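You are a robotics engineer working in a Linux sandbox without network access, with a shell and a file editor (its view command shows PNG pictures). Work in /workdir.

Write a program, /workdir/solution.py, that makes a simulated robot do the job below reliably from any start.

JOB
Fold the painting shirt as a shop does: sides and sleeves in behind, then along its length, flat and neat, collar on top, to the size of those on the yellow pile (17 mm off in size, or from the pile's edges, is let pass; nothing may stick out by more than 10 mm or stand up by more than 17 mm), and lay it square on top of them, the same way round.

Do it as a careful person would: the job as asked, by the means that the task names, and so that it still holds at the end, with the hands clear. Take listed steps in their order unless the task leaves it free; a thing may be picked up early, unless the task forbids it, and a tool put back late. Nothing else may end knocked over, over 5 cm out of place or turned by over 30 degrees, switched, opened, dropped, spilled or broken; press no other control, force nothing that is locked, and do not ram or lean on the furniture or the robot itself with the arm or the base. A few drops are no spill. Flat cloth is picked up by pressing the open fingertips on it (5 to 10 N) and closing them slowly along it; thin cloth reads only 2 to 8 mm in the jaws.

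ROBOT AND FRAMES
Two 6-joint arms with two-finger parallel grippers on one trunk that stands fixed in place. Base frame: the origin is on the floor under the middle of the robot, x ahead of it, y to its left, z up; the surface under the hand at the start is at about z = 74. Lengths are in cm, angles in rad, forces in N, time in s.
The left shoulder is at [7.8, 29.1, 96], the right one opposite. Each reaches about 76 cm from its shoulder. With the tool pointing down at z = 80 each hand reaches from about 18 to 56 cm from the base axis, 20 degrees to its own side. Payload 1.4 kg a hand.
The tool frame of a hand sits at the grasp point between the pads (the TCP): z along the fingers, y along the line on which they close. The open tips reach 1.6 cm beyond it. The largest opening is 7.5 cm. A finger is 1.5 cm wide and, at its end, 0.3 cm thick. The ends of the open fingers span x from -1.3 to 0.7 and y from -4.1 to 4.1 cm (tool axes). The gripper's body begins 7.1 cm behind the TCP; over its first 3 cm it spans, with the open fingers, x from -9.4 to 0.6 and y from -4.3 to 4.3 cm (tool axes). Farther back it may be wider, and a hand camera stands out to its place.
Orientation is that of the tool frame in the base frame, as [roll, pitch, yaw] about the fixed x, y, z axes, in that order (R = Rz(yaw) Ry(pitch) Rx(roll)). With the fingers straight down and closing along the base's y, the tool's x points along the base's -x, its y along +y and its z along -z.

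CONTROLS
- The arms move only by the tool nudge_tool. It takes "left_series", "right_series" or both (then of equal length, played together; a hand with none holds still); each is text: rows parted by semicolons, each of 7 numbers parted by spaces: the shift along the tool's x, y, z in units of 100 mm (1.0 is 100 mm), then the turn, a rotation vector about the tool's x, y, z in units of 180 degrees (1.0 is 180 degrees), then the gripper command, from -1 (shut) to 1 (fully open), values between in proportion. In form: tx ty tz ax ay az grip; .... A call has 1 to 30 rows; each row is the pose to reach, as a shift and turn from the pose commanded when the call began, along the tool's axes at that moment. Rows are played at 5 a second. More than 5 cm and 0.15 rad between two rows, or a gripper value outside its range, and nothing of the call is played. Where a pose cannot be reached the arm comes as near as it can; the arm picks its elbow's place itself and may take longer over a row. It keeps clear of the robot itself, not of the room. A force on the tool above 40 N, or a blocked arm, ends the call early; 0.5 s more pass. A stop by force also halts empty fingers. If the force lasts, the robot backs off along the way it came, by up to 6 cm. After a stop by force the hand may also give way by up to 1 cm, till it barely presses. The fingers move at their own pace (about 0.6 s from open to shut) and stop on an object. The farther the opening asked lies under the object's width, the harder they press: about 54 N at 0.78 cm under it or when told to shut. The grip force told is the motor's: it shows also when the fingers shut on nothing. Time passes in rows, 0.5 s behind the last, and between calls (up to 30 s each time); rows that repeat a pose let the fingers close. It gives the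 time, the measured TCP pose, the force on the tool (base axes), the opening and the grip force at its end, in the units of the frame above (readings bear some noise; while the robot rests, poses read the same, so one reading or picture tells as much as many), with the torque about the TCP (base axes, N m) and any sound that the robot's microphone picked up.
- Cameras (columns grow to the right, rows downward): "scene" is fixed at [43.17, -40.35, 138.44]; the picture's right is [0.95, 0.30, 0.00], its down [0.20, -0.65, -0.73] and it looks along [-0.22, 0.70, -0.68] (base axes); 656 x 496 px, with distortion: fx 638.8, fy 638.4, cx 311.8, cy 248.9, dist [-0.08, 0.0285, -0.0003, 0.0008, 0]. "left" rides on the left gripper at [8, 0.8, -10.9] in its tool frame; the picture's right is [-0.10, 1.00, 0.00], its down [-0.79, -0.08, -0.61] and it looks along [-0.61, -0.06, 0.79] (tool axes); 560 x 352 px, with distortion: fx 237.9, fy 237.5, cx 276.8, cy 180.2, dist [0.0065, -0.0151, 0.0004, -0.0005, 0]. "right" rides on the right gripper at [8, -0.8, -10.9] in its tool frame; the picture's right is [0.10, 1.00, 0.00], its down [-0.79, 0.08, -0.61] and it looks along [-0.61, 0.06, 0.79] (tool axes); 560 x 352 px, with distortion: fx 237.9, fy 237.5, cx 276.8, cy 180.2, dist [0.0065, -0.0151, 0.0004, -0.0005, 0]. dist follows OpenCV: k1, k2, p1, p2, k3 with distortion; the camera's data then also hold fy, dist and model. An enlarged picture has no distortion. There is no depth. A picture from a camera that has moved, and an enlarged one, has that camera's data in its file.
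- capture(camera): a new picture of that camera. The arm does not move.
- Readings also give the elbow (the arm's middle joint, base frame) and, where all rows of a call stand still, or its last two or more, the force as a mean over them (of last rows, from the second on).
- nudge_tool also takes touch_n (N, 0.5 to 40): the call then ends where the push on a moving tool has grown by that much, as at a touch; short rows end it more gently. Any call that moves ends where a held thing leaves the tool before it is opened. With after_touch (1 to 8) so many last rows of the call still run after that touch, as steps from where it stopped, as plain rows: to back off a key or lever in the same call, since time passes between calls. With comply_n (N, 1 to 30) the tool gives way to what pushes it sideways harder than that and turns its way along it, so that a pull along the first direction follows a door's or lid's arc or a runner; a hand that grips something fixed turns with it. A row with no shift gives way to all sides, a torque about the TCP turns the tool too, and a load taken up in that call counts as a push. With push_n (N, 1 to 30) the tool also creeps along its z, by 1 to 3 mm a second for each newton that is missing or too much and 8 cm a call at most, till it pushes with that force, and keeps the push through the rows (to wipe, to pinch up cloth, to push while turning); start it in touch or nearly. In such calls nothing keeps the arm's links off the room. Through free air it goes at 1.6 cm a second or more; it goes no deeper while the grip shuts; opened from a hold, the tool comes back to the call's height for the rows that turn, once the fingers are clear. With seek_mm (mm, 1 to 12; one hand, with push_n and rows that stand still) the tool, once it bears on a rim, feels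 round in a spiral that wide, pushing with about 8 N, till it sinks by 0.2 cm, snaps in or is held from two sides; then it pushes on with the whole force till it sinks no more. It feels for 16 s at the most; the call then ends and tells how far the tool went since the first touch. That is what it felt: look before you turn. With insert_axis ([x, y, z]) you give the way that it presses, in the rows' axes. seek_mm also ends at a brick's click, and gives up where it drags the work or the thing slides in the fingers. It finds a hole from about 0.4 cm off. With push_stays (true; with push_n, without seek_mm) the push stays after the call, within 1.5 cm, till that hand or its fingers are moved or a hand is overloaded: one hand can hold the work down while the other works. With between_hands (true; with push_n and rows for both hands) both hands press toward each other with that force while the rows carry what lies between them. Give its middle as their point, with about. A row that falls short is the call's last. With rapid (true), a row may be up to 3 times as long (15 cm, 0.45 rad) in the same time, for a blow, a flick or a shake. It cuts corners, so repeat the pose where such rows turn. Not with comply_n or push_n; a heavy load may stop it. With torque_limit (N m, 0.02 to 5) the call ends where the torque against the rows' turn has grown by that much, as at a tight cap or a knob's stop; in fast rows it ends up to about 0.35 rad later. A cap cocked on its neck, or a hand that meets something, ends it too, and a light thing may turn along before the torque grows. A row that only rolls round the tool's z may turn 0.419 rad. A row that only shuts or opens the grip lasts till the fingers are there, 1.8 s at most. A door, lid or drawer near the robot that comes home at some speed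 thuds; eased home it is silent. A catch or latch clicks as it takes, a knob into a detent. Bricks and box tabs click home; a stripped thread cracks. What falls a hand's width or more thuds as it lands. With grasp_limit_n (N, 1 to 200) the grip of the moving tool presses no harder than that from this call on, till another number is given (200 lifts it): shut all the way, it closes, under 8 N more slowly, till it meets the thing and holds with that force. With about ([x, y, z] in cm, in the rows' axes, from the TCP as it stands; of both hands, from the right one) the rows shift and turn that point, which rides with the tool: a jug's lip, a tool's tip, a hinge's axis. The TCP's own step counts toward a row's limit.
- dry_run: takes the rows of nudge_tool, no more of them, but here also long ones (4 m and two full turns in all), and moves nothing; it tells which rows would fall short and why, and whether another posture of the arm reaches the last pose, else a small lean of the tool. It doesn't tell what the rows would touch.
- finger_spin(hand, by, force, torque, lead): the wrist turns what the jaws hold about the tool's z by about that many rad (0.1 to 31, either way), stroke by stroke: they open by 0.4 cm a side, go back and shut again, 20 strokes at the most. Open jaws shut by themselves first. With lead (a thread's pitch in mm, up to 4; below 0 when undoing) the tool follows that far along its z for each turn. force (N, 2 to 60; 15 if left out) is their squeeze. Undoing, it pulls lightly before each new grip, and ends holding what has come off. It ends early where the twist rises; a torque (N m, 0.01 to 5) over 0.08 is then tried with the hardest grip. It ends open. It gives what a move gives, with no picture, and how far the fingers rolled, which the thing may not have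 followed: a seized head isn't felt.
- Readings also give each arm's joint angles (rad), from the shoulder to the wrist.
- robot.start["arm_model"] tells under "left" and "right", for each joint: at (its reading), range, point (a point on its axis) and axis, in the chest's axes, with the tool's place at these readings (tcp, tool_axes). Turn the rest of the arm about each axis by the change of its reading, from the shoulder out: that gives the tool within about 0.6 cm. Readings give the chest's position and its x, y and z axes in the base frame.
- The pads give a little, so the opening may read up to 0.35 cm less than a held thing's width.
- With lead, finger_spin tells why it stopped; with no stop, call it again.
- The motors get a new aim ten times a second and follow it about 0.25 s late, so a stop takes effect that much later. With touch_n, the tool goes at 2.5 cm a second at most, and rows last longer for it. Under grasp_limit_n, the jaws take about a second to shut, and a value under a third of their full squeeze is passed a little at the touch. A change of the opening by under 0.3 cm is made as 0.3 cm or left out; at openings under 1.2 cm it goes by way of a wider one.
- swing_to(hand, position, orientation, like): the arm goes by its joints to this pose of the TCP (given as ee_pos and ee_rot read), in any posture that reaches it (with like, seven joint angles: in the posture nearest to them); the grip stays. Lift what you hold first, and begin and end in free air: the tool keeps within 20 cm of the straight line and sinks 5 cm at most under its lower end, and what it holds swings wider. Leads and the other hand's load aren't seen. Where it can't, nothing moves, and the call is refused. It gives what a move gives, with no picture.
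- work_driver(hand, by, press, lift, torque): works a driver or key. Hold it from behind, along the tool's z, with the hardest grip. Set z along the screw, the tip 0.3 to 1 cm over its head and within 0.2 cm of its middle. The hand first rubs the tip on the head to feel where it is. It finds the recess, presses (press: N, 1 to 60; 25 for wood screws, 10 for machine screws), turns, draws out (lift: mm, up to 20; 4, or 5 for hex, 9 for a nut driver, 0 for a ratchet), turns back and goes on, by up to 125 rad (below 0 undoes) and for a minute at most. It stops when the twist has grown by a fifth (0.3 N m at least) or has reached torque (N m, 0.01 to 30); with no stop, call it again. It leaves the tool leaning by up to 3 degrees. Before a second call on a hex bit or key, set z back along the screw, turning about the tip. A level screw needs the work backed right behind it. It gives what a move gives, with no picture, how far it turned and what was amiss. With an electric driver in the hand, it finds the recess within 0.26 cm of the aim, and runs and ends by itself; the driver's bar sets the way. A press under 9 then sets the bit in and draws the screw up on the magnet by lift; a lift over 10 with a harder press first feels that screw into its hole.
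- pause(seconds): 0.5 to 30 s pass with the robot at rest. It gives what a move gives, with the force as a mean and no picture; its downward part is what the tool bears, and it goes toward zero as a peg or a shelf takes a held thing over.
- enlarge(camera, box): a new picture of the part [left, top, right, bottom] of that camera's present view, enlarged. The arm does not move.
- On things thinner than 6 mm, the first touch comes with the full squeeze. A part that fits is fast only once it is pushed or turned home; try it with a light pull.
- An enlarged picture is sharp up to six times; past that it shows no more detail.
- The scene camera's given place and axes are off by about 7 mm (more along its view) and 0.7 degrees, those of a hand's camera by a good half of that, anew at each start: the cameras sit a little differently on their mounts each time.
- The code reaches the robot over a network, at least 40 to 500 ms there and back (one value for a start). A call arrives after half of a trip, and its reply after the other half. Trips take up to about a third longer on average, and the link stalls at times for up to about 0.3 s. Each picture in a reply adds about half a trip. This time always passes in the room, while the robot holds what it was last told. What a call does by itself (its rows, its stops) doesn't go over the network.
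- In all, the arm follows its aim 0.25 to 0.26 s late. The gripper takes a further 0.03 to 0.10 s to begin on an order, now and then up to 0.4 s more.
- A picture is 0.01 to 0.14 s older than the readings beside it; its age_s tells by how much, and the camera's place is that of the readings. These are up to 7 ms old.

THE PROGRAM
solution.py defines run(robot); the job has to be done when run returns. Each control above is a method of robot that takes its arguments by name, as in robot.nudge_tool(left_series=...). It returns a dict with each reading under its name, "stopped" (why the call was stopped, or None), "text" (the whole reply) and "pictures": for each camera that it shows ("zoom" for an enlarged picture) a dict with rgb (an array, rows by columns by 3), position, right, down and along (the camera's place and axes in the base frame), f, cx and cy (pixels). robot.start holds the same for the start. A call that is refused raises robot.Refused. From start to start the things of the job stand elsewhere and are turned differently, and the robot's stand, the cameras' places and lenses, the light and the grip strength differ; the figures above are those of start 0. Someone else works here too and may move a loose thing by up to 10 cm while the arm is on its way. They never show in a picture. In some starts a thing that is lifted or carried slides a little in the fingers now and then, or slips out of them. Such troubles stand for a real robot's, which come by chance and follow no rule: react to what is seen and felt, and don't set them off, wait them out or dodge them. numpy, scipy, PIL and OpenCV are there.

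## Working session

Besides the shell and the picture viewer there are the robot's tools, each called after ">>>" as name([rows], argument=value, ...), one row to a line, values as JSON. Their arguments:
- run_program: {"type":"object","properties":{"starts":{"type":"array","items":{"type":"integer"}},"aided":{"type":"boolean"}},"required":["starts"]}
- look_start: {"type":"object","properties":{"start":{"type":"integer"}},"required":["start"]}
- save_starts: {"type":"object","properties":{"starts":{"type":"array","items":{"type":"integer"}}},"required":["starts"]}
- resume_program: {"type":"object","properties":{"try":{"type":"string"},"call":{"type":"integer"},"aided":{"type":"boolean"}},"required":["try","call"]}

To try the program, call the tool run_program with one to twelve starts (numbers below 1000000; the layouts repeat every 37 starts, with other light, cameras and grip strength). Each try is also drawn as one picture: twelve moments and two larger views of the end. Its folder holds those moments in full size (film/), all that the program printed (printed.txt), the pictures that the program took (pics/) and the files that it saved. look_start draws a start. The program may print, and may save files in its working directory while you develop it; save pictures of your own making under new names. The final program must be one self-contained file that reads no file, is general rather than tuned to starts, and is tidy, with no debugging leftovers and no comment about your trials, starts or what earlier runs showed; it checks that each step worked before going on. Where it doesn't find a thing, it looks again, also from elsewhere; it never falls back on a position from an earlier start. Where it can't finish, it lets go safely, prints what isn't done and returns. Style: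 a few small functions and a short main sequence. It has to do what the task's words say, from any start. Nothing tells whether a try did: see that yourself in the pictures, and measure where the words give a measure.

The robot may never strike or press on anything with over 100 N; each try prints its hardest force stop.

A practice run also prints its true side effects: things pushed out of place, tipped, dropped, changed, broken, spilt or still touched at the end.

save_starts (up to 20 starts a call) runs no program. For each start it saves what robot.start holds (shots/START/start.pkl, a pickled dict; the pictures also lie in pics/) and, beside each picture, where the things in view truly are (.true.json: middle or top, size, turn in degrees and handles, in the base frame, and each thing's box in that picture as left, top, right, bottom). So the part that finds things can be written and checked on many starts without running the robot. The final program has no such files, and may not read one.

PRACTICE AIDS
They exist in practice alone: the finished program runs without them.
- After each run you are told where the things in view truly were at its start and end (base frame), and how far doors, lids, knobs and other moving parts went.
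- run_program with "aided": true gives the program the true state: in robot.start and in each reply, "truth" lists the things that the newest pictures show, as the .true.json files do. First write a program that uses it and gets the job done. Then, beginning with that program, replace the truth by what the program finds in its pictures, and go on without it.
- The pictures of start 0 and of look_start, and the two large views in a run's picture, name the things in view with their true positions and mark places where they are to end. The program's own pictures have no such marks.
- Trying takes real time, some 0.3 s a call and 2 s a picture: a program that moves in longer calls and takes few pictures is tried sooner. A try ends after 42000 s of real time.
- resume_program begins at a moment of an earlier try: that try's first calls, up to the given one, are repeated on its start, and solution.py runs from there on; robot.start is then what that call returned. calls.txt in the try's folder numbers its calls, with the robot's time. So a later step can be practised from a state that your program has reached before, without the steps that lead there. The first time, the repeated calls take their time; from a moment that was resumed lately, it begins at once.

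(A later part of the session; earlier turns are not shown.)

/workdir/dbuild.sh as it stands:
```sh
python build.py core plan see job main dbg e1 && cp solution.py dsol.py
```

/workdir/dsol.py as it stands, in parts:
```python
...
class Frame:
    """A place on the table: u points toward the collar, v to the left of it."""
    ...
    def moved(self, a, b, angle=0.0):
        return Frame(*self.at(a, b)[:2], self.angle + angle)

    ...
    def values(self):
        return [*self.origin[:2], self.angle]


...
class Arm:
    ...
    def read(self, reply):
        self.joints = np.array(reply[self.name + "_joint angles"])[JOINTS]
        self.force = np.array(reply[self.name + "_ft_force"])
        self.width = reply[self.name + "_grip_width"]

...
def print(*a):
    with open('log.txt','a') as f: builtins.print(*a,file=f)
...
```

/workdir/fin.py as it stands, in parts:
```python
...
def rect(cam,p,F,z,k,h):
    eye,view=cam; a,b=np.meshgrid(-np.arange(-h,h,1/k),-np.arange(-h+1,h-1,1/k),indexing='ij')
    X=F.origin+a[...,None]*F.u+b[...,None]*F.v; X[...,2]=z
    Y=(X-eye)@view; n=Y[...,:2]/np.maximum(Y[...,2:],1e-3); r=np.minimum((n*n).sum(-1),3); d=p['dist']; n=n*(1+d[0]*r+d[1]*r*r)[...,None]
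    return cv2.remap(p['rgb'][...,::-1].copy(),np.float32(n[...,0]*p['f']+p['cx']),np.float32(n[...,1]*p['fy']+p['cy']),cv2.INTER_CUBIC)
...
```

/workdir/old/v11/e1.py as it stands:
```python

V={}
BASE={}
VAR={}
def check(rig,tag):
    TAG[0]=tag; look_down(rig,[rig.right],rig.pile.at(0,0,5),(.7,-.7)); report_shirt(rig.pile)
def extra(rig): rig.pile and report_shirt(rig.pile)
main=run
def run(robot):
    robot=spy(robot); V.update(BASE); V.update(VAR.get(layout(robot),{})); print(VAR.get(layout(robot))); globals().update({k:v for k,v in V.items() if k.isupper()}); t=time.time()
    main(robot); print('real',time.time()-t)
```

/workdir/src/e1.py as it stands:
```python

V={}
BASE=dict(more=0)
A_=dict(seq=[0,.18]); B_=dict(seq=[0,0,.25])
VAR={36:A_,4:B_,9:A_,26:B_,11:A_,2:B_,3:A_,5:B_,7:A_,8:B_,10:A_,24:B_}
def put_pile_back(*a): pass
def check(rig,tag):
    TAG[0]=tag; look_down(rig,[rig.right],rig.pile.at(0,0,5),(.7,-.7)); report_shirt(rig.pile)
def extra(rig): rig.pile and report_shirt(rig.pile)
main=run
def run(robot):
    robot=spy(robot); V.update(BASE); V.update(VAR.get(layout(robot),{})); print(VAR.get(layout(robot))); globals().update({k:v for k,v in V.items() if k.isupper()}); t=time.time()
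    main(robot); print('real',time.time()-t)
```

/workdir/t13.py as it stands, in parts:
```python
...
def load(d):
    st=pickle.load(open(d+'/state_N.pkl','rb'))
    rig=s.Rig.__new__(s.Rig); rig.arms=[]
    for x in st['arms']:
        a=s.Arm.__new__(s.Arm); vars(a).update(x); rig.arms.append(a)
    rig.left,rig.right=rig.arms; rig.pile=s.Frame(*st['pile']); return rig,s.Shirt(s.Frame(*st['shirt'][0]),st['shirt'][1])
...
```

View /workdir/pics/ALL.png

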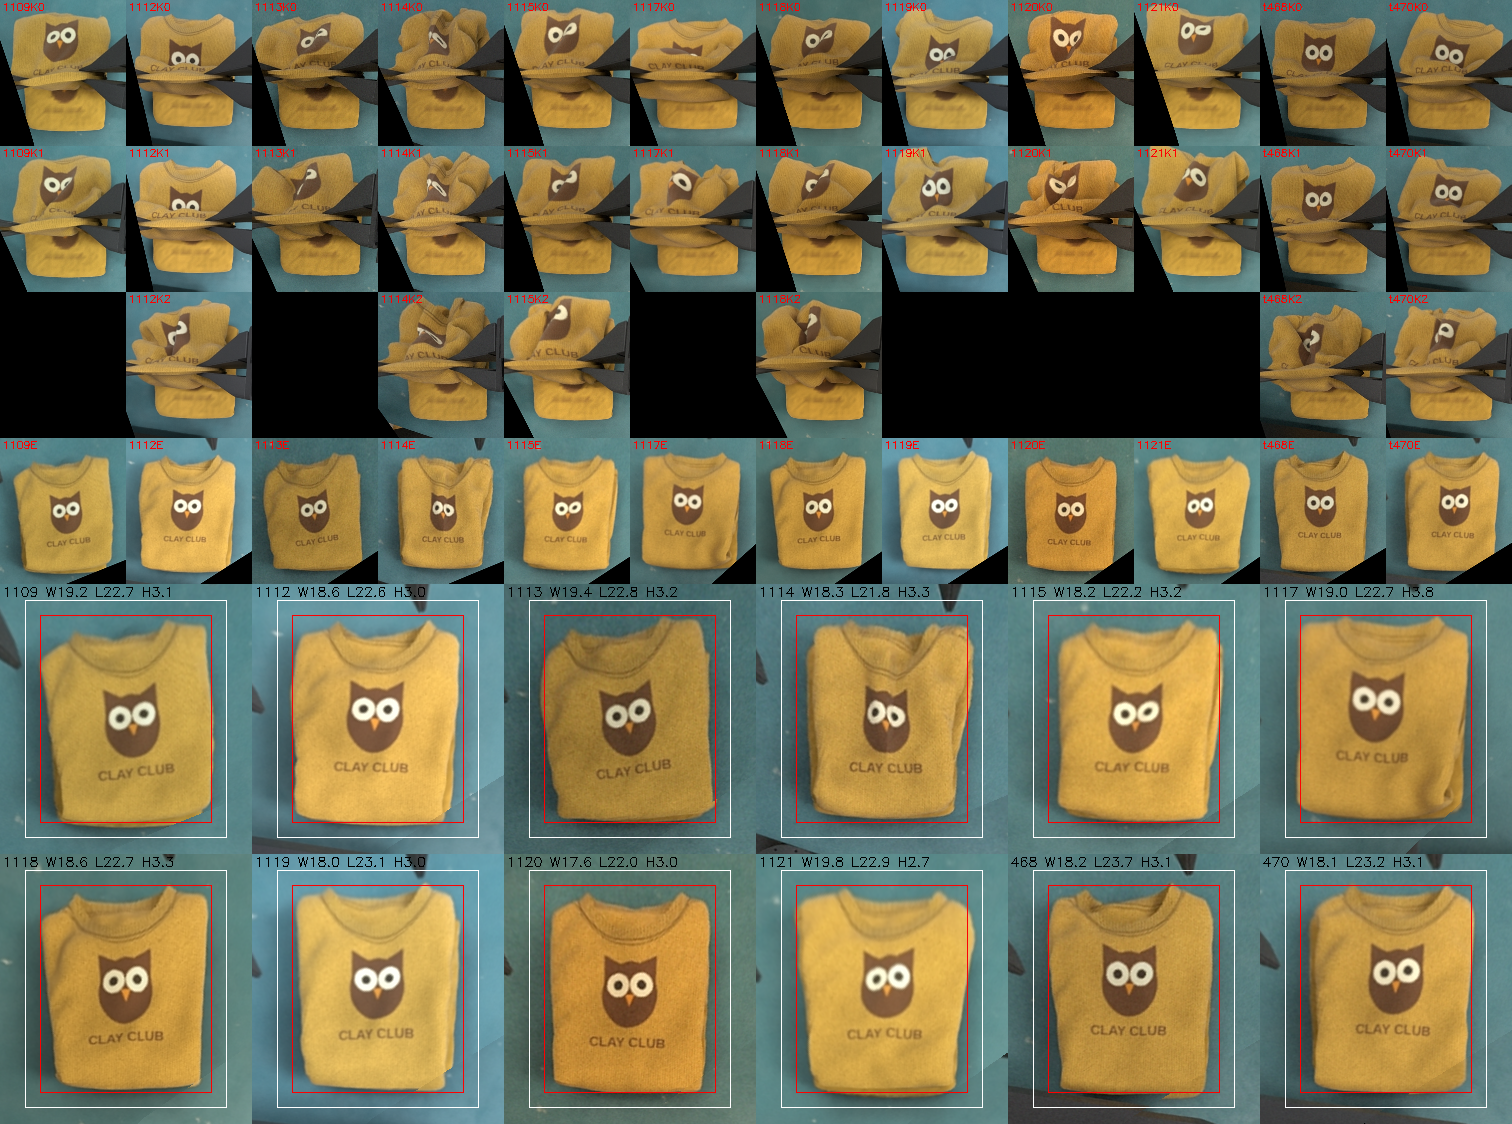

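```bash
cd /workdir; cp old/v11/job.py src/job.py; cp old/v11/e1.py src/e1.py; bash dbuild.sh; export OMP_NUM_THREADS=1; cat > bl.py <<'P'
import pickle,cv2,numpy as np,glob,re,dsol as s,collections
from fin import rect
H=collections.defaultdict(list); I=[]; PF=[]
for d in sorted(glob.glob('runs/0[34]*_start*')):
    try: E=pickle.load(open(d+'/views_E.pkl','rb')); st=pickle.load(open(d+'/state_N.pkl','rb')); log=open(d+'/log.txt').read()
    except Exception: continue
    n=int(d.split('start')[1]); F=s.Frame(*st['pile']); h=[t for t in E[0][1]['truth'] if t['name']=='painting shirt'][0]['top_z']-78.2; first=list(st['shirt'][1])[0]
    H[first].append(h); f=[float(x) for x in re.findall(r'^pz \S+ (\S+)',log,re.M)]
    if f: PF.append((max(f),d[5:]))
    if first<0:
        print(d[5:],n%37,'H %.1f'%h,np.round(list(st['shirt'][1].values()),1).ravel(),re.findall(r'^[AB] corners.*top (\S+)',log,re.M))
        if n%37==7:
            col=[rect(*pickle.load(open(d+f'/views_{t}.pkl','rb'))[-1],s.Frame(*st['shirt'][0]).moved(22,0),75,6,25)[:,24:-24] for t in 'AB']+[cv2.resize(pickle.load(open(d+'/views_L.pkl','rb'))[0][1]['rgb'][:300,150:450,::-1],(240,240))]+[cv2.resize(rect(*pickle.load(open(d+f'/views_C.pkl','rb'))[0],F,79.5,9,14),(240,258))]; I.append(np.vstack(col))
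for k in H: print(k,len(H[k]),np.percentile(H[k],[50,75,90,95,100]).round(1))
print(len(PF),sorted(PF)[::-1][:12],np.median([p[0] for p in PF])); cv2.imwrite('pics/T.png',np.hstack(I[-6:]))
P
python bl.py
```

```text
033_start337 4 H 3.3 [8.8 6.8 7.5 8.5] ['76.9', '76.6']
033_start340 7 H 4.2 [8.8 8.1 7.2 7.6] ['76.1', '76.8']
033_start353 20 H 3.2 [9.9 7.2 6.  8. ] ['76.2', '76.7']
036_start414 7 H 3.2 [8.3 7.7 7.6 7.6] ['76.2', '77.1']
036_start427 20 H 3.4 [8.3 8.8 7.7 7.4] ['76.0', '76.9']
040_start448 4 H 3.3 [9.7 5.8 6.9 7.5] ['76.9', '77.2']
040_start451 7 H 4.2 [7.8 8.2 6.8 7. ] ['76.2', '77.8']
040_start464 20 H 3.3 [9.1 8.9 6.8 7.4] ['76.3', '76.5']
041_start448 4 H 3.0 [7.1 7.4 8.9 6.7] ['76.5', '76.7']
044_start1114 4 H 3.3 [10.8  5.7  6.6  7.7] ['76.7', '77.2']
044_start1117 7 H 3.8 [8.8 8.8 8.  7.3] ['76.1', '76.4']
1 96 [3.1 3.3 3.4 3.5 4.1]
-1 11 [3.3 3.6 4.2 4.2 4.2]
97 [(17.0, '044_start1121'), (12.0, '030_start233'), (11.0, '031_start270'), (10.0, '032_start307'), (10.0, '031_start277'), (9.0, '040_start455'), (8.0, '040_start462'), (7.0, '035_start385'), (3.0, '044_start1118'), (3.0, '044_start1109'), (3.0, '041_start452'), (3.0, '040_start474')] 2.0
```

View /workdir/pics/T.png

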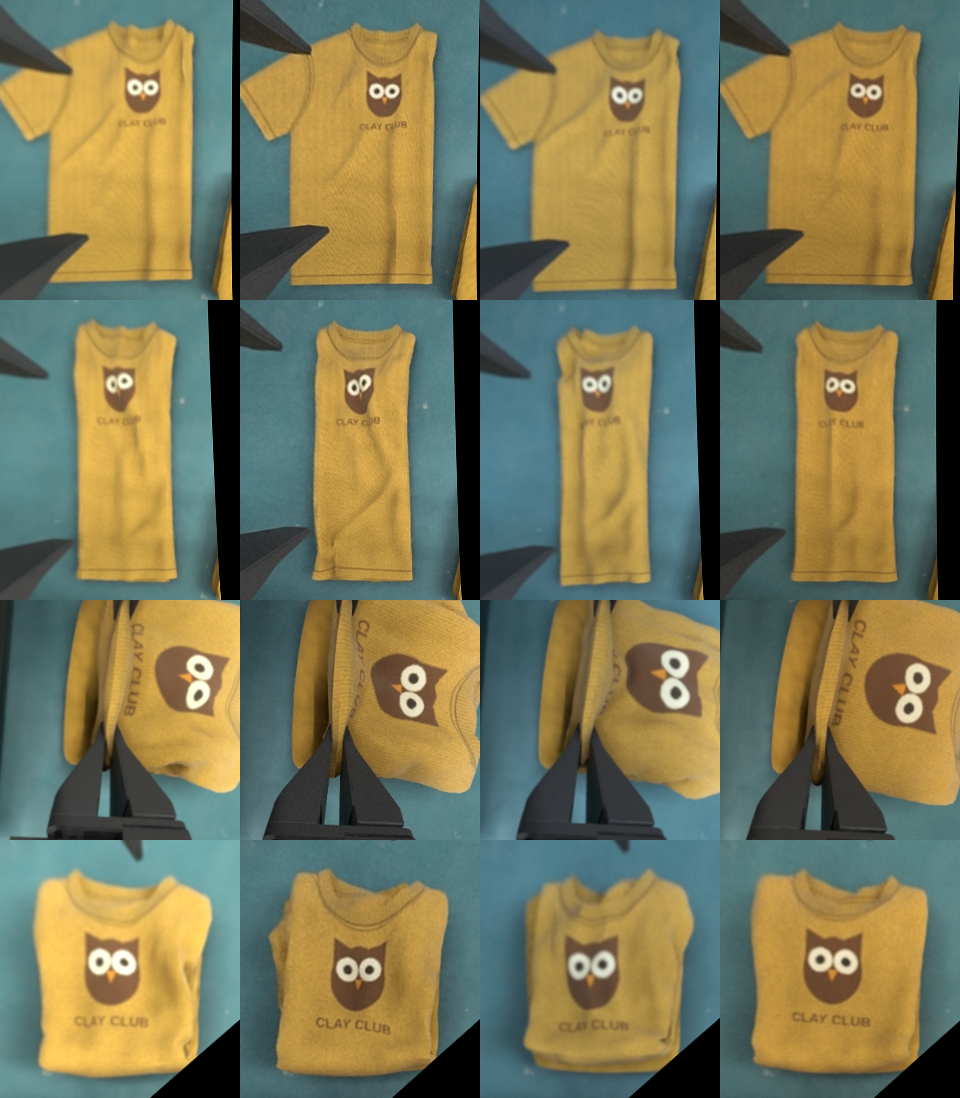

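```bash
cd /workdir && ls && ls src && wc -l src/* && cat final.py
```

```text
D.pkl
ab.py
all.sh
bl.py
build.py
cen.py
common.py
cor.py
crop.py
dbuild.sh
dif.py
dold.py
dp.py
dsol.py
ed.py
fa.py
fin.py
final.py
ft.py
g1.py
g2.py
hv.npy
hv.py
kin.py
lean.py
lean.txt
lv.py
m0.txt
m1.txt
m2.txt
m3.txt
mkstate32.py
mkviews.py
mock.py
mont.py
off.py
old
pb.py
pics
pl.py
raw.py
reg.py
reg.txt
reg2.py
rl.py
runs
seq.py
shots
side.py
sk2.py
skew.npy
skew.py
solution.py
sq.sh
sq1.sh
src
st36.pkl
start0
summ.py
sz.py
t1.py
t10.py
t11.py
t12.py
t13.py
t14.py
t15.py
t2.py
t4.py
t5.py
t6.py
t7.py
t8.py
t9.py
tops.sh
un.py
undef.py
vis.py
wb.npy
wb.py
wb2.py
core.py
dbg.py
e1.py
job.py
main.py
plan.py
r1.py
r2.py
see.py
  424 src/core.py
   51 src/dbg.py
   11 src/e1.py
  268 src/job.py
   36 src/main.py
  270 src/plan.py
   10 src/r1.py
   21 src/r2.py
  191 src/see.py
 1282 total
"joins the src parts without their debug lines into solution.py"
text=''.join(open(f'/workdir/src/{p}.py').read() for p in 'core plan see job main'.split())
open('/workdir/solution.py','w').write(''.join(l for l in text.splitlines(True) if '#DEBUG' not in l))
```

```bash
cd /workdir && cat src/job.py src/main.py
```

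```text
# ----------------------------------------------------------------- folding

def crease_line(place, side, crease):
    """The line that lies so far from the shirt's middle at its hem and at its shoulder."""
    return place.moved(21.3, side * np.mean(crease), side * (crease[1] - crease[0]) / 42)


def side_holds(rig):
    return [grips for a in (16.5, -16.5) for grips in either_way({rig.left: (a, 0), rig.right: (-a, 0)})]


def first_side(rig, shirt):
    """The side away from the pile, unless the other one is much easier to reach, now or afterwards."""
    def effort(side):
        crease = crease_line(shirt.place, side, FIRST_CREASE)
        miss = holds(rig, line(crease.origin, crease.angle), side_holds(rig))[0][2]
        aside = abs(work_place(shirt.place, side).at(21.5, 0)[1] - 8)
        return miss + 0.2 * aside + 1.5 * (side * rig.pile.origin[1] > 0)
    return min((1, -1), key=effort)


def work_place(place, side):
    """Where the first fold lays the shirt down, so that both hands reach it well afterwards."""
    middle, angle = place.at(21.5, 0), np.clip(place.angle, 0.17, 0.26)
    x = max(middle[0] - 4, min(middle[0], 43))
    goal = Frame(x, 9 - 2 * side + 0.8 * (x - 43), angle).moved(-21.5, 0)
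    drag = min(side * (goal.at(a, 0) - place.at(a, 0))[1] for a in (0, 43))
    return Frame(goal.origin[0], goal.origin[1] + side * max(0, -drag), angle)


@contextmanager
def or_lay_back(rig, path):
    """If something fails while the cloth hangs from the hands, lower it back along this path."""
    try:
        yield
    except Failed:
        away = [sum(np.linalg.norm(postures[arm] - arm.joints) for arm in postures) for postures in path]
        follow(rig, path[max(np.argmin(away), 1):0:-1])
        raise


def carry(rig, path):
    with or_lay_back(rig, path):
        follow(rig, path[1:])
        print('held', [(a.width, (a.pose()[0] - a.true(a.aim)[0]).round(1).tolist()) for a in rig.arms])  #DEBUG
        check_hold(rig)


def tuck_side(rig, start, end, side, drag):
    """Lift the shirt by a crease, so that the side hangs down, and lay it over that side."""
    stages = ((start, 2, 5, 0), (start, 11, 16, 0), (end, 16, 18, 0), (end, 15.5, 14.5, 0), (end, 4, 3.3, 0.14),
              (end, -drag, 1.2, 0.2), (end, -drag - 2, 4, 0.2), (end, -drag - 2, 10, 0.1))
    keys = [line(start.origin, start.angle)]
    keys += [line(place.at(0, -side * inward, height), place.angle, -side * tilt, taut=1)
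             for place, inward, height, tilt in stages]
    counts = [2, 4, 2 + int(np.linalg.norm((keys[3] - keys[2])[:3]) / 4), 1, 6, 3, 2, 2]
    path = plan(rig, between(keys, counts), side_holds(rig))
    pinch(rig, path, opening=4, force=8, thickness=0.15)
    carry(rig, path[:-4])
    release(rig, path[-5:], 2.5)


def fold_side(rig, shirt, side, crease):
    """Fold one side in behind; gives the shirt as it is seen to lie afterwards."""
    for _ in range(3):
        goal, drag = (shirt.place, 2.4) if shirt.folds else (work_place(shirt.place, side), 3.7)
        start, end = (crease_line(place, side, crease) for place in (shirt.place, goal))
        if attempt(rig, tuck_side, start, end, side, drag):
            return measure_shirt(rig, Shirt(goal.moved(0, side * 4.5), {**shirt.folds, side: np.array(crease)}))
        shirt = measure_shirt(rig, shirt)
        find_pile(rig, shirt)
    raise Failed("a side could not be folded in")


def cross_grips(rig, shirt):
    """How the hands hold the narrow shirt: the closer together, the less its shoulders spread."""
    shoulders = sum(fold[1] for fold in shirt.folds.values())
    half = np.clip(3.85 - 0.3 * (shoulders - 15.6), 3.4, 4.1) - 0.25 * cramped(rig.pile)
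    return {rig.left: (-half, 0.82, 0), rig.right: (half, -0.52, 0)}


def across(place, a, height, *hold):
    return line(place.at(a, 0, height), place.angle - np.pi / 2, *hold)


def hanging(shirt):
    """The hold that keeps the hanging sides from swinging out: the hands lean away from each other."""
    first = next(iter(shirt.folds))
    return 0.5, np.array([0.15, -0.15]) + 0.07 * first


def cramped(pile):
    """From 0 to 1: how little room the hands have between the pile and the trunk."""
    return np.clip((35.5 - pile.origin[0]) / 6, 0, 1)


def laying_keys(pile, shirt):
    """From high over the pile's collar down to its near edge, and away."""
    low = np.array([-2.7, 9.7, 0.4]) + cramped(pile) * np.array([0, 1, -0.2])
    end = np.array([-8.7, 6.2, 0.4]) + cramped(pile) * np.array([1.1, 2.5, -0.4])
    return ([across(pile, *key, *hanging(shirt)) for key in ((10, 27.5, 0.55), (9.4, 25, 0.55), low)] +
            [across(pile, *key, 0.9, (-0.1, 0.1)) for key in (end, end + [-0.7, 3, -0.1], (-7, 14.2, end[2]))])


def lift_doubled(rig, shirt):
    """Lift the narrow shirt by its middle, until it hangs double, and bring it over the pile."""
    left, right = shirt.folds[1], shirt.folds[-1]
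    crease = shirt.place.moved(CROSS_CREASE, (left - right).mean() / 2, np.diff(left - right)[0] / 86)
    keys = [across(crease, 0, 0), across(crease, 0.8, 4, 0, 0.5), across(crease, 6, 22, 0.44, *hanging(shirt)),
            across(crease, 6, 27.5, 0.55, *hanging(shirt)), laying_keys(rig.pile, shirt)[0]]
    path = plan(rig, between(keys, [2, 5, 2, 10]), [cross_grips(rig, shirt)])
    pinch(rig, path, opening=7.3, force=10, thickness=0.45)
    carry(rig, path)
    return path


def owl_on_pile(rig, height, within):
    """Where on the pile the right hand's camera sees the owl's eyes, if it does."""
    view = View(rig, rig.right)
    keep(rig, [view], rig.pile.origin, 'L')  #DEBUG
    eyes = eye_points([view], height, rig.pile.origin, within)
    print('owl', eyes is not None and np.r_[rig.pile.local(eyes).mean(0), rig.pile.local(eyes)[:, 1].std()].round(1))  #DEBUG
    return None if eyes is None else rig.pile.local(eyes)


def pile_was_moved(rig):
    """With the shirt hanging over it: whether the pile has left its place, which is then corrected."""
    eyes = owl_on_pile(rig, LAYERS[1] + 0.5, 14)
    if eyes is None or np.linalg.norm(eyes.mean(0) - FOLDED_EYES) < 3:
        return False
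    rig.pile = rig.pile.moved(*eyes.mean(0) - FOLDED_EYES)
    return True


def lies_well(rig):
    """Whether the owl on the shirt, which is still held, lies spread out in the middle of the pile."""
    eyes = owl_on_pile(rig, LAYERS[2] + 0.6, 8)
    return eyes is not None and eyes[:, 1].std() > 1.2 and all(abs(eyes.mean(0) + [0, 0.3]) < [2.8, 1.7])


def laying_path(rig, shirt):
    """The way down onto the pile and the way off it."""
    skew = 0.015 + 0.01 * next(iter(shirt.folds))     # the shoulder that was folded first spreads more
    offset = np.array([0.7, 0.15]) + cramped(rig.pile) * np.array([-0.7, 0.35])
    rows = between(laying_keys(rig.pile.moved(*offset, -skew), shirt), [3, 6, 3, 2, 2])
    path = plan(rig, rows, [cross_grips(rig, shirt)])
    return path[:-4], path[-5:]


def drape(rig, shirt):
    """Fold the shirt along its length and lay it on the pile; if it comes to lie badly, lay it anew."""
    down, away = laying_path(rig, shirt)
    lifted = lift_doubled(rig, shirt)
    for last in (False, False, True):
        if pile_was_moved(rig):
            with or_lay_back(rig, lifted):
                down, away = laying_path(rig, shirt)
        follow(rig, down)
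        if last or lies_well(rig):
            break
        follow(rig, down[-2::-1])
    release(rig, away, 3)


def fold_onto_pile(rig, shirt):
    for _ in range(3):
        for _ in range(2):
            slide_pile(rig, shirt, within_reach(rig, shirt))
        TAG[0] = 'N'; save(rig, shirt=(shirt.place.values(), shirt.folds)); TAG[0] = 'L'  #DEBUG
        if attempt(rig, drape, shirt):
            return
        shirt = measure_shirt(rig, shirt)
        find_pile(rig, shirt)
    raise Failed("the shirt could not be laid on the pile")


def pat(rig):
    """Press the folded shirt flat with the open fingertips, spot by spot."""
    arm = nearer_arm(rig, rig.pile.origin)
    spots = [line(rig.pile.at(a, b, 5), rig.pile.angle) for a, b in PAT_SPOTS]
    path = plan(rig, spots, either_way({arm: (0, 0)}), level=True)
    approach(rig, {arm: arm.true(path[0][arm])}, path[0], 5)
    rows = []
    for touch in path:
        above, near, down = shifted(touch, 5.5 * UP), shifted(touch, 1.5 * UP), {arm: arm.pressing(touch[arm], 5)}
        rows += [above, above, near, touch, down, down, near, above, above]
    follow(rig, rows + [shifted(path[-1], 11 * UP)], 5)


def inspect(rig):
    """Look whether the shirt lies face up on the pile and keeps to its edges."""
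    views = look_down(rig, [nearer_arm(rig, rig.pile.origin)], rig.pile.at(0, 0, 5), (0.7, -0.7))
    if eye_points(views, LAYERS[2] + 0.6, rig.pile.origin, 4) is None:
        raise Failed("the shirt does not lie face up in the middle of the pile")
    points = rig.pile.local(edge_points(views, LAYERS[2]))
    low, high = np.percentile(points[(abs(points) < PILE_HALF + 4).all(1)], (0.5, 99.5), axis=0)
    print("The pile with the shirt on it measures %.1f by %.1f cm." % tuple(high - low))
    if np.max([-low - PILE_HALF, high - PILE_HALF, high - low - 2 * PILE_HALF]) > TOLERANCE:
        raise Failed("the shirt reaches too far over the pile's edges")


# ---------------------------------------------------------------- the pile

def within_reach(rig, shirt):
    """Among the places to which the pile can be slid sideways, a near one that both hands reach well."""
    def effort(place):
        trial, keys = copy(rig), laying_keys(place, shirt)
        trial.pile = place
        high, low = (first_postures(trial, cross_grips(rig, shirt), keys[i])[1] for i in (0, 3))
        way = np.linalg.norm(place.origin - rig.pile.origin)
        return 2 * high + low + 0.4 * cramped(place) + 0.03 * way + 0.4 * (way > 0)

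    inward = -np.sign(rig.pile.origin[1])
    arcs = [(inward * way, way * curve * DEGREE) for way in np.arange(4, abs(rig.pile.origin[1]) - 20, 3)
            for curve in np.linspace(-2.2, 2.2, 9)]
    places = [rig.pile.moved(-way * np.sin(swing / 2), way * np.cos(swing / 2), swing) for way, swing in arcs]
    places = [place for place in places if abs(place.origin[1]) < 36 and abs(place.angle - 0.15) < 0.3]
    return min([rig.pile] + places, key=effort)


def push_pile(rig, goal):
    """Push the pile's lowest shirt to goal with the open fingers, along an arc."""
    now, arm = rig.pile, nearer_arm(rig, rig.pile.origin)
    way = goal.origin - now.origin
    length = np.linalg.norm(way)
    swing = np.clip(goal.angle - now.angle, -2.7 * DEGREE * length, 2.7 * DEGREE * length)
    face = min(range(4), key=lambda face: way @ heading(now.angle + swing / 2 + face * np.pi / 2))
    edge = PILE_HALF[face % 2] + 0.4

    def row(share, gap, height):
        middle = now.origin + share * way + share * (1 - share) * swing / 2 * np.cross(way, UP)
        place = Frame(*middle[:2], now.angle + share * swing + face * np.pi / 2)
        return line(place.at(edge + gap, 0, height), place.angle)

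    rows = [row(0, 3.5, 9), row(0, 3.5, 5), row(0, 3.5, 1.6), row(0, 2, 1.3), row(0, 1, 1.3),
            *[row(share, 0, 0.9) for share in np.linspace(0, 1, 2 + int(length / 1.2))],
            row(1, 0, 0.9), row(1, 3, 1), row(1, 4, 6), row(1, 4, 14)]
    rig.pile = None
    try:
        path = plan(rig, rows, [{arm: (0, -0.25, 0)}], level=True)
        approach(rig, {arm: arm.true(path[0][arm])}, path[0], OPEN)
        follow(rig, path[:2], OPEN)
        if disturbed(rig):
            raise Failed("something was moved")
        sag = 0
        for first in range(2, len(path), 3):
            sag = max(sag - 0.2, arm.true(arm.aim)[0][2] - arm.pose()[0][2])
            follow(rig, [shifted(postures, sag * UP) for postures in path[first:first + 3]], OPEN)
            print('pz %.1f %.0f' % (arm.pose()[0][2] - TABLE, arm.force[2]))  #DEBUG
    finally:
        rig.pile = goal


def slide_pile(rig, shirt, goal):
    """Unless the pile is near goal, push it there and look where it has got to."""
    if np.linalg.norm(goal.origin - rig.pile.origin) > 2.9:
        print('push to', fmt(goal.values()))  #DEBUG
        attempt(rig, push_pile, goal)
        find_pile(rig, shirt)


def put_pile_back(rig, shirt, home):
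    for _ in range(3):
        slide_pile(rig, shirt, home)
    if np.linalg.norm(home.origin - rig.pile.origin) > 4.5:
        raise Failed("the pile is not back in its place")


# ----------------------------------------------------------------- the job

@contextmanager
def safely(rig, job):
    try:
        yield
    except (Failed, rig.robot.Refused) as error:
        print("Not done: %s; %s." % (job, error))
        withdraw(rig)


def run(robot):
    rig, home = Rig(robot), None
    with safely(rig, "folding the shirt onto the pile"):
        shirt = Shirt(find_shirt(rig), {})
        find_pile(rig, shirt)
        side = first_side(rig, shirt)
        TAG[0] = 'A'  #DEBUG
        shirt = fold_side(rig, shirt, side, FIRST_CREASE)
        report_shirt(shirt.place); TAG[0] = 'B'  #DEBUG
        shirt = fold_side(rig, shirt, -side, SECOND_CREASE)
        report_shirt(shirt.place); TAG[0] = 'N'  #DEBUG
        find_pile(rig, shirt)
        home = rig.pile
        fold_onto_pile(rig, shirt)
        shirt = None
        check(rig, 'C')  #DEBUG
        attempt(rig, pat)
        TAG[0] = 'E'  #DEBUG
        inspect(rig)
    extra(rig); TAG[0] = 'D'  #DEBUG
    if home:
        with safely(rig, "putting the pile back"):
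            put_pile_back(rig, shirt, home)
```

```bash
cd /workdir && cat src/core.py
```

```text
"""Fold the painting shirt as a shop does and lay it on the yellow pile.

The shirt stays face up. Each side is lifted by its crease, so that it hangs down and ends behind.
The narrow shirt is then lifted by its middle and laid, doubled, on the pile. If both hands do not
reach the pile, it is slid nearer for this and back afterwards. Lengths are in cm.
"""
import re
from contextlib import contextmanager
from copy import copy
from itertools import product

import cv2
import numpy as np
from scipy import ndimage as ndi
from scipy.optimize import least_squares
from scipy.spatial.transform import Rotation

TABLE = 74.0
CLOTH = 74.25
UP = np.array([0.0, 0.0, 1.0])
TIP = np.array([0.2, 0.0, 1.6])     # between the fingertips, in tool axes
OPEN = 7.5
EMPTY = 0.1     # shut jaws that read less than this hold nothing
JOINTS = [0, 1, 3, 4, 5, 6]
STIFFNESS = np.array([260, 260, 200, 45, 28, 28]) * 100.0     # N cm per rad
DEGREE = np.radians(1)
# An arm's errors: joint offsets, its mount, its camera's mount, and each joint's share of its lag.
USUAL_ERRORS = np.r_[np.zeros(10), -0.6 * DEGREE, np.zeros(7), [0.3] * 6]
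ERROR_SPREAD = np.r_[DEGREE * np.array([0.5, 0.7, 0.6, 2.5, 1.5, 2]), 0.7, 0.4, 0.4,
                     DEGREE * np.array([0.4, 0.6, 0.1]), [0.3] * 3, [0.3 * DEGREE] * 3, [0.2] * 6]
PARKED = np.array([-0.3, -0.1, 1.9, 1.1, 1.57, 0.0])
# Half outline of the spread shirt: (from the hem, from the centre line).
HALF = np.array([(0, 16.65), (26.4, 16.65), (24.8, 20.7), (33.9, 26.1), (41, 14.5),
                 (44.2, 6.4), (45.2, 5.4), (44, 3.5), (43.5, 0)])
OUTLINE = np.r_[HALF, (HALF[:-1] * [1, -1])[::-1]]
EYES = np.array([32.7, 0.0])
# Outline of a folded shirt of the pile, from its middle, and the heights at which such outlines lie.
HALF_FOLDED = np.array([(-11, 2), (-10.6, 7.6), (-9.8, 8.4), (-3, 8.9), (8.1, 9.05), (9.2, 7.9),
                        (9.8, 6), (11, 4.9), (10, 3), (9.7, 0)])
FOLDED = np.r_[HALF_FOLDED, (HALF_FOLDED[:-1] * [1, -1])[::-1]]
PILE_HALF = np.array([11.4, 9.4])
FOLDED_EYES = np.array([-0.45, 0.25])
# Where the hands' cameras look at the spread shirt from: (back, outward, up, wrist roll).
OUTLOOKS = ((15, 14, 40, -1.4), (6, 8, 36, -1.7), (20, 6, 30, -0.4), (22, -4, 34, 0.7), (14, -18, 30, -0.6),
            (10, 0, 26, 0.9), (2, 4, 34, 1.7), (18, 14, 44, 1.4), (10, 18, 27, 1.7))
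LAYERS = (75.2, 77.3, 79.6)
PILE_SEARCH = np.array([(38, -40, TABLE), (52, -25, TABLE), (40, 35, TABLE)])
# The side creases, from the centre line at the hem and at the shoulder; the cross crease, from the hem.
FIRST_CREASE, SECOND_CREASE, CROSS_CREASE = (8.3, 8.4), (7.5, 8.0), 22.0
# Where the folded shirt is pressed flat, from its middle.
PAT_SPOTS = ((5, 4.8), (5, -4.8), (0, -4.8), (0, 4.8), (-5, 4.8), (-5, -4.8), (-9.7, -4.8), (-9.7, 4.8),
             (-7.5, 5.3), (-2.5, 5.5), (2.5, 5.5), (7, 5.5), (6, 0), (1, 0),
             (7, -5.5), (2.5, -5.5), (-2.5, -5.5), (-7.5, -5.3))
TOLERANCE = 1.7


class Failed(Exception):
    """A step could not be done."""


# ---------------------------------------------------------------- geometry

def turn(vector):
    return cv2.Rodrigues(np.asarray(vector, float))[0]


def turn_vector(matrix):
    return Rotation.from_matrix(matrix).as_rotvec()


def unit(vector):
    return vector / np.linalg.norm(vector, axis=-1, keepdims=True)


def heading(angle):
    return np.array([np.cos(angle), np.sin(angle), 0.0])


class Frame:
    """A place on the table: u points toward the collar, v to the left of it."""

    def __init__(self, x, y, angle):
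        self.origin = np.array([x, y, TABLE])
        self.angle = angle
        self.u, self.v = heading(angle), heading(angle + np.pi / 2)

    def at(self, a, b, height=0.0):
        return self.origin + a * self.u + b * self.v + height * UP

    def local(self, points):
        return (points - self.origin) @ np.array([self.u, self.v]).T

    def moved(self, a, b, angle=0.0):
        return Frame(*self.at(a, b)[:2], self.angle + angle)

    def way_to(self, other):
        return np.r_[self.local(other.origin), other.angle - self.angle]

    def values(self):
        return [*self.origin[:2], self.angle]


def outside(points, polygon):
    """Signed distance of each point from a clockwise polygon; outside is positive."""
    sides = np.roll(polygon, -1, 0) - polygon
    rel = points[:, None] - polygon
    share = np.clip((rel * sides).sum(2) / (sides * sides).sum(1), 0, 1)
    gap = rel - share[..., None] * sides
    length = np.linalg.norm(gap, axis=2)
    i, k = np.arange(len(points)), length.argmin(1)
    return length[i, k] * np.sign(gap[i, k, 1] * sides[k, 0] - gap[i, k, 0] * sides[k, 1])


def minimise(miss, seed, low, high):
    """Least squares within bounds; miss takes a stack of trial values."""
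    def slope(x):
        values = miss(x + 1e-6 * np.eye(len(x) + 1, len(x)))
        return (values[:-1] - values[-1]).T / 1e-6
    return least_squares(lambda x: miss(x[None])[0], np.clip(seed, low + 1e-3, high - 1e-3), slope,
                         (low, high), max_nfev=40, ftol=1e-3, xtol=1e-5).x


# -------------------------------------------------------------------- arms

class Arm:
    """Kinematics of one arm, with the errors of its joints, its mount and its camera's mount."""

    def __init__(self, name, start):
        model = start["arm_model"][name]
        self.name, self.side = name, 1 if name == "left" else -1
        chest = np.array(start["chest position"])
        self.zero = np.array(model["at"])[JOINTS]
        self.low, self.high = np.array(model["range"])[JOINTS].T
        self.points = np.array(model["point"])[JOINTS] + chest
        self.axes = np.array([unit(a) for a in np.array(model["axis"])[JOINTS]])
        self.tool = Rotation.from_matrix(np.array(model["tool_axes"]).T).as_matrix()
        self.tip = np.array(model["tcp"]) + chest + self.tool @ TIP
        self.errors = USUAL_ERRORS
        self.read(start)
        self.aim, self.opening = self.joints, OPEN
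        tip, axes = self.forward(self.joints)
        eye, view = given_pose(start["pictures"][name])
        self.eye, self.view = axes.T @ (eye - tip), axes.T @ view

    def read(self, reply):
        self.joints = np.array(reply[self.name + "_joint angles"])[JOINTS]
        self.force = np.array(reply[self.name + "_ft_force"])
        self.width = reply[self.name + "_grip_width"]

    def chain(self, joints, errors):
        """Fingertips, tool axes and a point on each joint, for one posture or a stack of them."""
        angles = (joints + errors[:6] - self.zero)[..., None, None]
        cross = np.cross(np.eye(3), self.axes[:, None])
        spins = np.eye(3) + np.sin(angles) * cross + (1 - np.cos(angles)) * (cross @ cross)
        rot, points = turn(errors[9:12]), [self.points[0] + errors[6:9] + 0 * angles[..., 0, 0, :]]
        for i, link in enumerate(np.diff(np.r_[self.points, [self.tip]], axis=0)):
            rot = rot @ spins[..., i, :, :]
            points.append(points[-1] + rot @ link)
        return points[-1], rot @ self.tool, np.stack(points, axis=-2)

    def forward(self, joints):
        """The fingertips and the tool's axes, as the robot reads them."""
        return self.chain(joints, 0 * self.errors)[:2]

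    def true(self, joints):
        """The fingertips and the tool's axes, as they truly are."""
        return self.chain(joints, self.errors)[:2]

    def pose(self):
        return self.true(self.joints + self.errors[18:] * (self.aim - self.joints))

    def rows_between(self, first, second):
        (p, a), (q, b) = self.forward(first), self.forward(second)
        return 1 + int(max(np.linalg.norm(q - p) / 4.5, np.linalg.norm(turn_vector(a.T @ b)) / 0.14))

    def camera(self, joints, errors):
        tip, axes = self.chain(joints, errors)[:2]
        return tip + axes @ (self.eye + errors[12:15]), axes @ turn(errors[15:18]) @ self.view

    def solve(self, tip, axes, seed):
        """The joint readings that truly give this pose, as nearly as the arm can."""
        def miss(joints):
            at, rot = self.true(joints)
            return np.c_[at - tip, 6 * (rot - axes).reshape(-1, 9)]
        return minimise(miss, seed, self.low + 0.005, self.high - 0.005)

    def shifted(self, joints, shift):
        tip, axes = self.true(joints)
        return self.solve(tip + shift, axes, joints)

    def pressing(self, joints, force):
        """The aim that makes the soft joints press straight down with this force."""
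        levers = (self.forward(joints + 1e-6 * np.eye(6))[0] - self.forward(joints)[0])[:, 2] / 1e-6
        return np.clip(joints - force * levers / STIFFNESS, self.low + 0.005, self.high - 0.005)

    def solve_view(self, eye, target, roll):
        """Joint readings that put the camera near eye, with target above the fingers."""
        def miss(joints):
            at, view = self.camera(joints, self.errors)
            sight = view @ unit(np.array([0, -0.36, 1.0]))
            return np.c_[at - eye, 100 * (sight - unit(target - at)), 4 * (joints[:, 5] - roll)]
        return minimise(miss, [0.3, 0.3, 1.4, 1.2, 1.5, roll], self.low + 0.06, self.high - 0.06)

    def solve_top_view(self, target, bearing, height):
        """Joint readings that put the camera over target, the fingers pointing along bearing."""
        def miss(joints):
            at, view = self.camera(joints, self.errors)
            sight = view @ unit(np.array([0, -0.28, 1.0]))
            return np.c_[(at - target - height * UP) * [0.5, 0.5, 1], 100 * (sight - unit(target - at)),
                         40 * view[..., 0] @ heading(bearing), 60 * np.maximum(0.5 - joints[:, 2], 0)]
        away = target - self.points[0]
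        seed = [-self.side * np.arctan2(away[1], away[0]), 0.3, 1.2, 0.6, 1.57, 0]
        return minimise(miss, seed, self.low + 0.06, self.high - 0.06)


def hand_axes(yaw, lean=0.0, tilt=0.0):
    """Fingers down, the camera looking along yaw; leant that way, then tilted to its left."""
    return turn(UP * yaw) @ turn([tilt, 0, 0]) @ turn([0, -lean, 0]) @ np.diag([-1.0, 1.0, -1.0])


class Rig:
    """Both arms, moved by the true poses of their fingertips."""

    def __init__(self, robot):
        self.robot = robot
        self.left, self.right = self.arms = [Arm(name, robot.start) for name in ("left", "right")]
        self.pile = self.scene = None
        self.trunk_room = 3.0

    def take(self, reply, moved):
        """Note the readings; gives why the move ended early, if it did."""
        for arm in self.arms:
            arm.read(reply)
        self.t = reply["t"]  #DEBUG
        why = reply["stopped"] or ("out of reach" if "out of reach" in reply["text"] else None)
        if why:
            print("STOP", why[:90], [(a.width, a.force.tolist()) for a in moved])  #DEBUG
            for arm in moved:
                arm.aim = arm.joints
        return why

    def swing(self, arm, joints):
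        tip, axes = arm.forward(joints)
        reply = self.robot.swing_to(
            hand=arm.name, position=(tip - axes @ TIP).tolist(),
            orientation=Rotation.from_matrix(axes).as_euler("xyz").tolist(),
            like=np.insert(joints, 2, 0.0).tolist())
        arm.aim = joints
        if self.take(reply, [arm]):
            raise Failed("the %s arm was stopped on its way" % arm.name)

    def series(self, arm, rows):
        tip0, axes0 = arm.forward(arm.aim)
        text = []
        for *joints, opening in rows:
            tip, axes = arm.forward(joints)
            shift = axes0.T @ (tip - axes @ TIP - tip0) + TIP
            row = [*shift / 10, *turn_vector(axes0.T @ axes) / np.pi, 2 * opening / OPEN - 1]
            text.append(" ".join("%.5f" % value for value in row))
        return "; ".join(text)

    def play(self, rows, false_alarms=4):
        """Play {arm: [(joints, opening), ...]}, adding rows where a step is too long."""
        full = {arm: [np.r_[arm.aim, arm.opening]] for arm in rows}
        for step in zip(*rows.values()):
            count = max(arm.rows_between(full[arm][-1][:6], row[0]) for arm, row in zip(rows, step))
            for arm, row in zip(rows, step):
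                full[arm].extend(np.linspace(full[arm][-1], np.r_[row], count + 1)[1:])
        for first in range(1, len(full[arm]), 30):
            part = {arm: full[arm][first:first + 30] for arm in rows}
            reply = self.robot.nudge_tool(**{arm.name + "_series": self.series(arm, part[arm]) for arm in rows})
            for arm in rows:
                arm.aim, arm.opening = part[arm][-1][:6], part[arm][-1][6]
            why = self.take(reply, rows)
            if why and false_alarms and "left the tool" in why and min(arm.width for arm in rows) > EMPTY:
                done = first + int(re.search(r"row (\d+)|$", why)[1] or len(part[arm])) - 1
                rest = {arm: [(row[:6], row[6]) for row in full[arm][done:]] for arm in rows}
                return self.play(rest, false_alarms - 1)
            if why:
                raise Failed("a move ended early: " + why)


# ------------------------------------------------------------------ vision

def given_pose(picture):
    axes = np.array([picture["right"], picture["down"], picture["along"]]).T
    return np.array(picture["position"], float), Rotation.from_matrix(axes).as_matrix()


def rays(picture, pixels):
    if not len(pixels):
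        return np.zeros((0, 3))
    lens = np.array([[picture["f"], 0, picture["cx"]],
                     [0, picture.get("fy", picture["f"]), picture["cy"]], [0, 0, 1]])
    flat = cv2.undistortPoints(np.asarray(pixels, float).reshape(-1, 1, 2), lens,
                               np.array(picture.get("dist", np.zeros(5)), float))[:, 0]
    return np.c_[flat, np.ones(len(flat))]


def on_plane(sights, camera, height):
    eye, view = camera
    world = sights @ view.T
    return eye + world * ((height - eye[2]) / np.minimum(world[:, 2], -1e-3))[:, None]


def balanced(picture):
    """The picture without its colour cast: red is judged on the cloth, blue on the table."""
    red, green, blue = cv2.split(cv2.blur(picture["rgb"], (3, 3))[::3, ::3] + 1.0)
    on_cloth = (red / green)[(red > 1.7 * blue) & (green > 1.4 * blue) & (red > 100)] / 1.27
    on_table = (blue / green)[(red < 0.9 * green) & (green > 60)] / 1.035
    cast = [np.median(np.r_[ratios, np.ones(50)]) for ratios in (on_cloth, [], on_table)]
    return np.minimum(picture["rgb"] / np.float32(cast), 255)


def channels(picture):
    return cv2.split(cv2.GaussianBlur(balanced(picture), (0, 0), 0.8))


def colours(picture):
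    """Masks of the yellow cloth and of the table, and how yellow each pixel is."""
    red, green, blue = channels(picture)
    warmth = (red - blue) / (red + blue + 10)
    cloth = ndi.binary_dilation((warmth > 0.2) & (green > 1.3 * blue), iterations=2) & (warmth > 0.1)
    table = (red < 0.85 * green) & (red < 0.85 * blue) & (green > 35)
    return ndi.binary_opening(cloth, iterations=2), table, red - blue


def edge_sights(picture):
    """Lines of sight to where yellow cloth borders on the table."""
    cloth, table, yellow = colours(picture)
    row, col = np.nonzero(cloth & ~ndi.binary_erosion(cloth, border_value=1))
    slope = np.gradient(cv2.GaussianBlur(cloth.astype(np.float32), (0, 0), 2))
    out = -np.array([slope[0][row, col], slope[1][row, col]])
    out /= np.linalg.norm(out, axis=0) + 1e-9
    at = np.array([row, col], float)
    keep = np.all([ndi.map_coordinates(table, at + d * out, order=0) for d in (4, 6)], axis=0)
    at, out = at[:, keep], out[:, keep]
    across = at[..., None] + out[..., None] * np.arange(-3, 3.1, 0.5)
    level = ndi.map_coordinates(yellow, across, order=1, mode="nearest")
    level = np.clip((level - level[:, -1:]) / (level[:, :1] - level[:, -1:] + 1e-6), 0, 1)
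    return rays(picture, (at + (level.sum(1) / 2 - 3.25) * out)[::-1].T)


def eye_sights(picture):
    """Lines of sight to what is white within yellow cloth: the eyes of the printed owl."""
    rgb = balanced(picture)
    red, green, blue = cv2.split(rgb)
    inside = ndi.binary_erosion(ndi.binary_fill_holes(colours(picture)[0]), iterations=4)
    around = cv2.medianBlur(rgb.astype(np.uint8), 41)
    row, col = np.nonzero(inside & (blue > 0.62 * red) & (green > around[..., 1]) & (blue > 1.6 * around[..., 2]))
    return rays(picture, np.c_[col, row])


def fingertip_sights(pictures):
    """Lines of sight to the two open fingertips: what stays dark in all of a hand's pictures."""
    light = cv2.GaussianBlur(np.mean([p["rgb"][..., 1] for p in pictures], axis=0), (0, 0), 0.7)
    cx, cy, f = (pictures[0][key] for key in ("cx", "cy", "f"))
    tips = []
    for side in (-1, 1):
        left, top = int(cx + side * 0.27 * f) - 35, int(cy - 0.13 * f) - 35
        window = light[top:top + 80, left:left + 70]
        labels = ndi.label(window < (np.median(window[:10]) + np.percentile(window, 5)) / 2)[0]
        row, col = np.nonzero(labels == np.bincount(labels[-1])[1:].argmax() + 1)
        tips.append((left + col[row <= row.min() + 2].mean(), top + row.min() - 0.5))
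    return rays(pictures[0], tips)


class View:
    """A picture from a hand's camera, with the arm's posture."""

    def __init__(self, rig, arm):
        self.picture = rig.robot.capture(camera=arm.name)["pictures"][arm.name]
        self.arm, self.joints, self.lag = arm, arm.joints, arm.aim - arm.joints
        self.edges, self.eyes = edge_sights(self.picture), eye_sights(self.picture)

    def camera(self, errors=None):
        errors = self.arm.errors if errors is None else errors
        return self.arm.camera(self.joints + errors[18:] * self.lag, errors)


def scene(rig):
    return rig.robot.capture(camera="scene")["pictures"]["scene"]


def disturbed(rig):
    """Whether the fixed camera shows bare table where cloth lay at the last look."""
    picture = scene(rig)
    red, green, _ = channels(picture)
    table, tint = colours(picture)[1], (green - red) / (green + red + 1)
    table &= tint > 0.7 * np.median(tint[table])     # the dark hands take on a little of the table's tint
    bared = ndi.binary_erosion(colours(rig.scene)[0] & table, iterations=2).sum()
    print('changed', bared)  #DEBUG
    return bared > 300


def thin(items, count):
    return items[::max(1, len(items) // count)]


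def edge_points(views, height):
    return np.concatenate([on_plane(view.edges[::2], view.camera(), height) for view in views])


def eye_points(views, height, near, within=5):
    """The points of the owl's eyes, if they show near this place."""
    points = np.concatenate([on_plane(view.eyes, view.camera(), height) for view in views])
    points = points[np.linalg.norm((points - near)[:, :2], axis=1) < within]
    return points if len(points) > 30 else None


def robust_fit(terms, guess, spread, scales):
    """Gauss-Newton over terms (indices, function), held to guess by spread; outliers fade out."""
    x = np.array(guess, float)
    for scale in scales:
        normal, pull = np.eye(len(x)), (guess - x) / spread
        for index, function in terms:
            miss = function(x[index])
            slope = np.array([function(x[index] + nudge) - miss
                              for nudge in np.diag(spread[index] * 1e-5)]) / 1e-5
            weighted = slope / (1 + (miss / scale) ** 2) / scale ** 2
            normal[np.ix_(index, index)] += weighted @ slope.T
            pull[index] -= weighted @ miss
        x += spread * np.linalg.solve(normal, pull)
    return x
```

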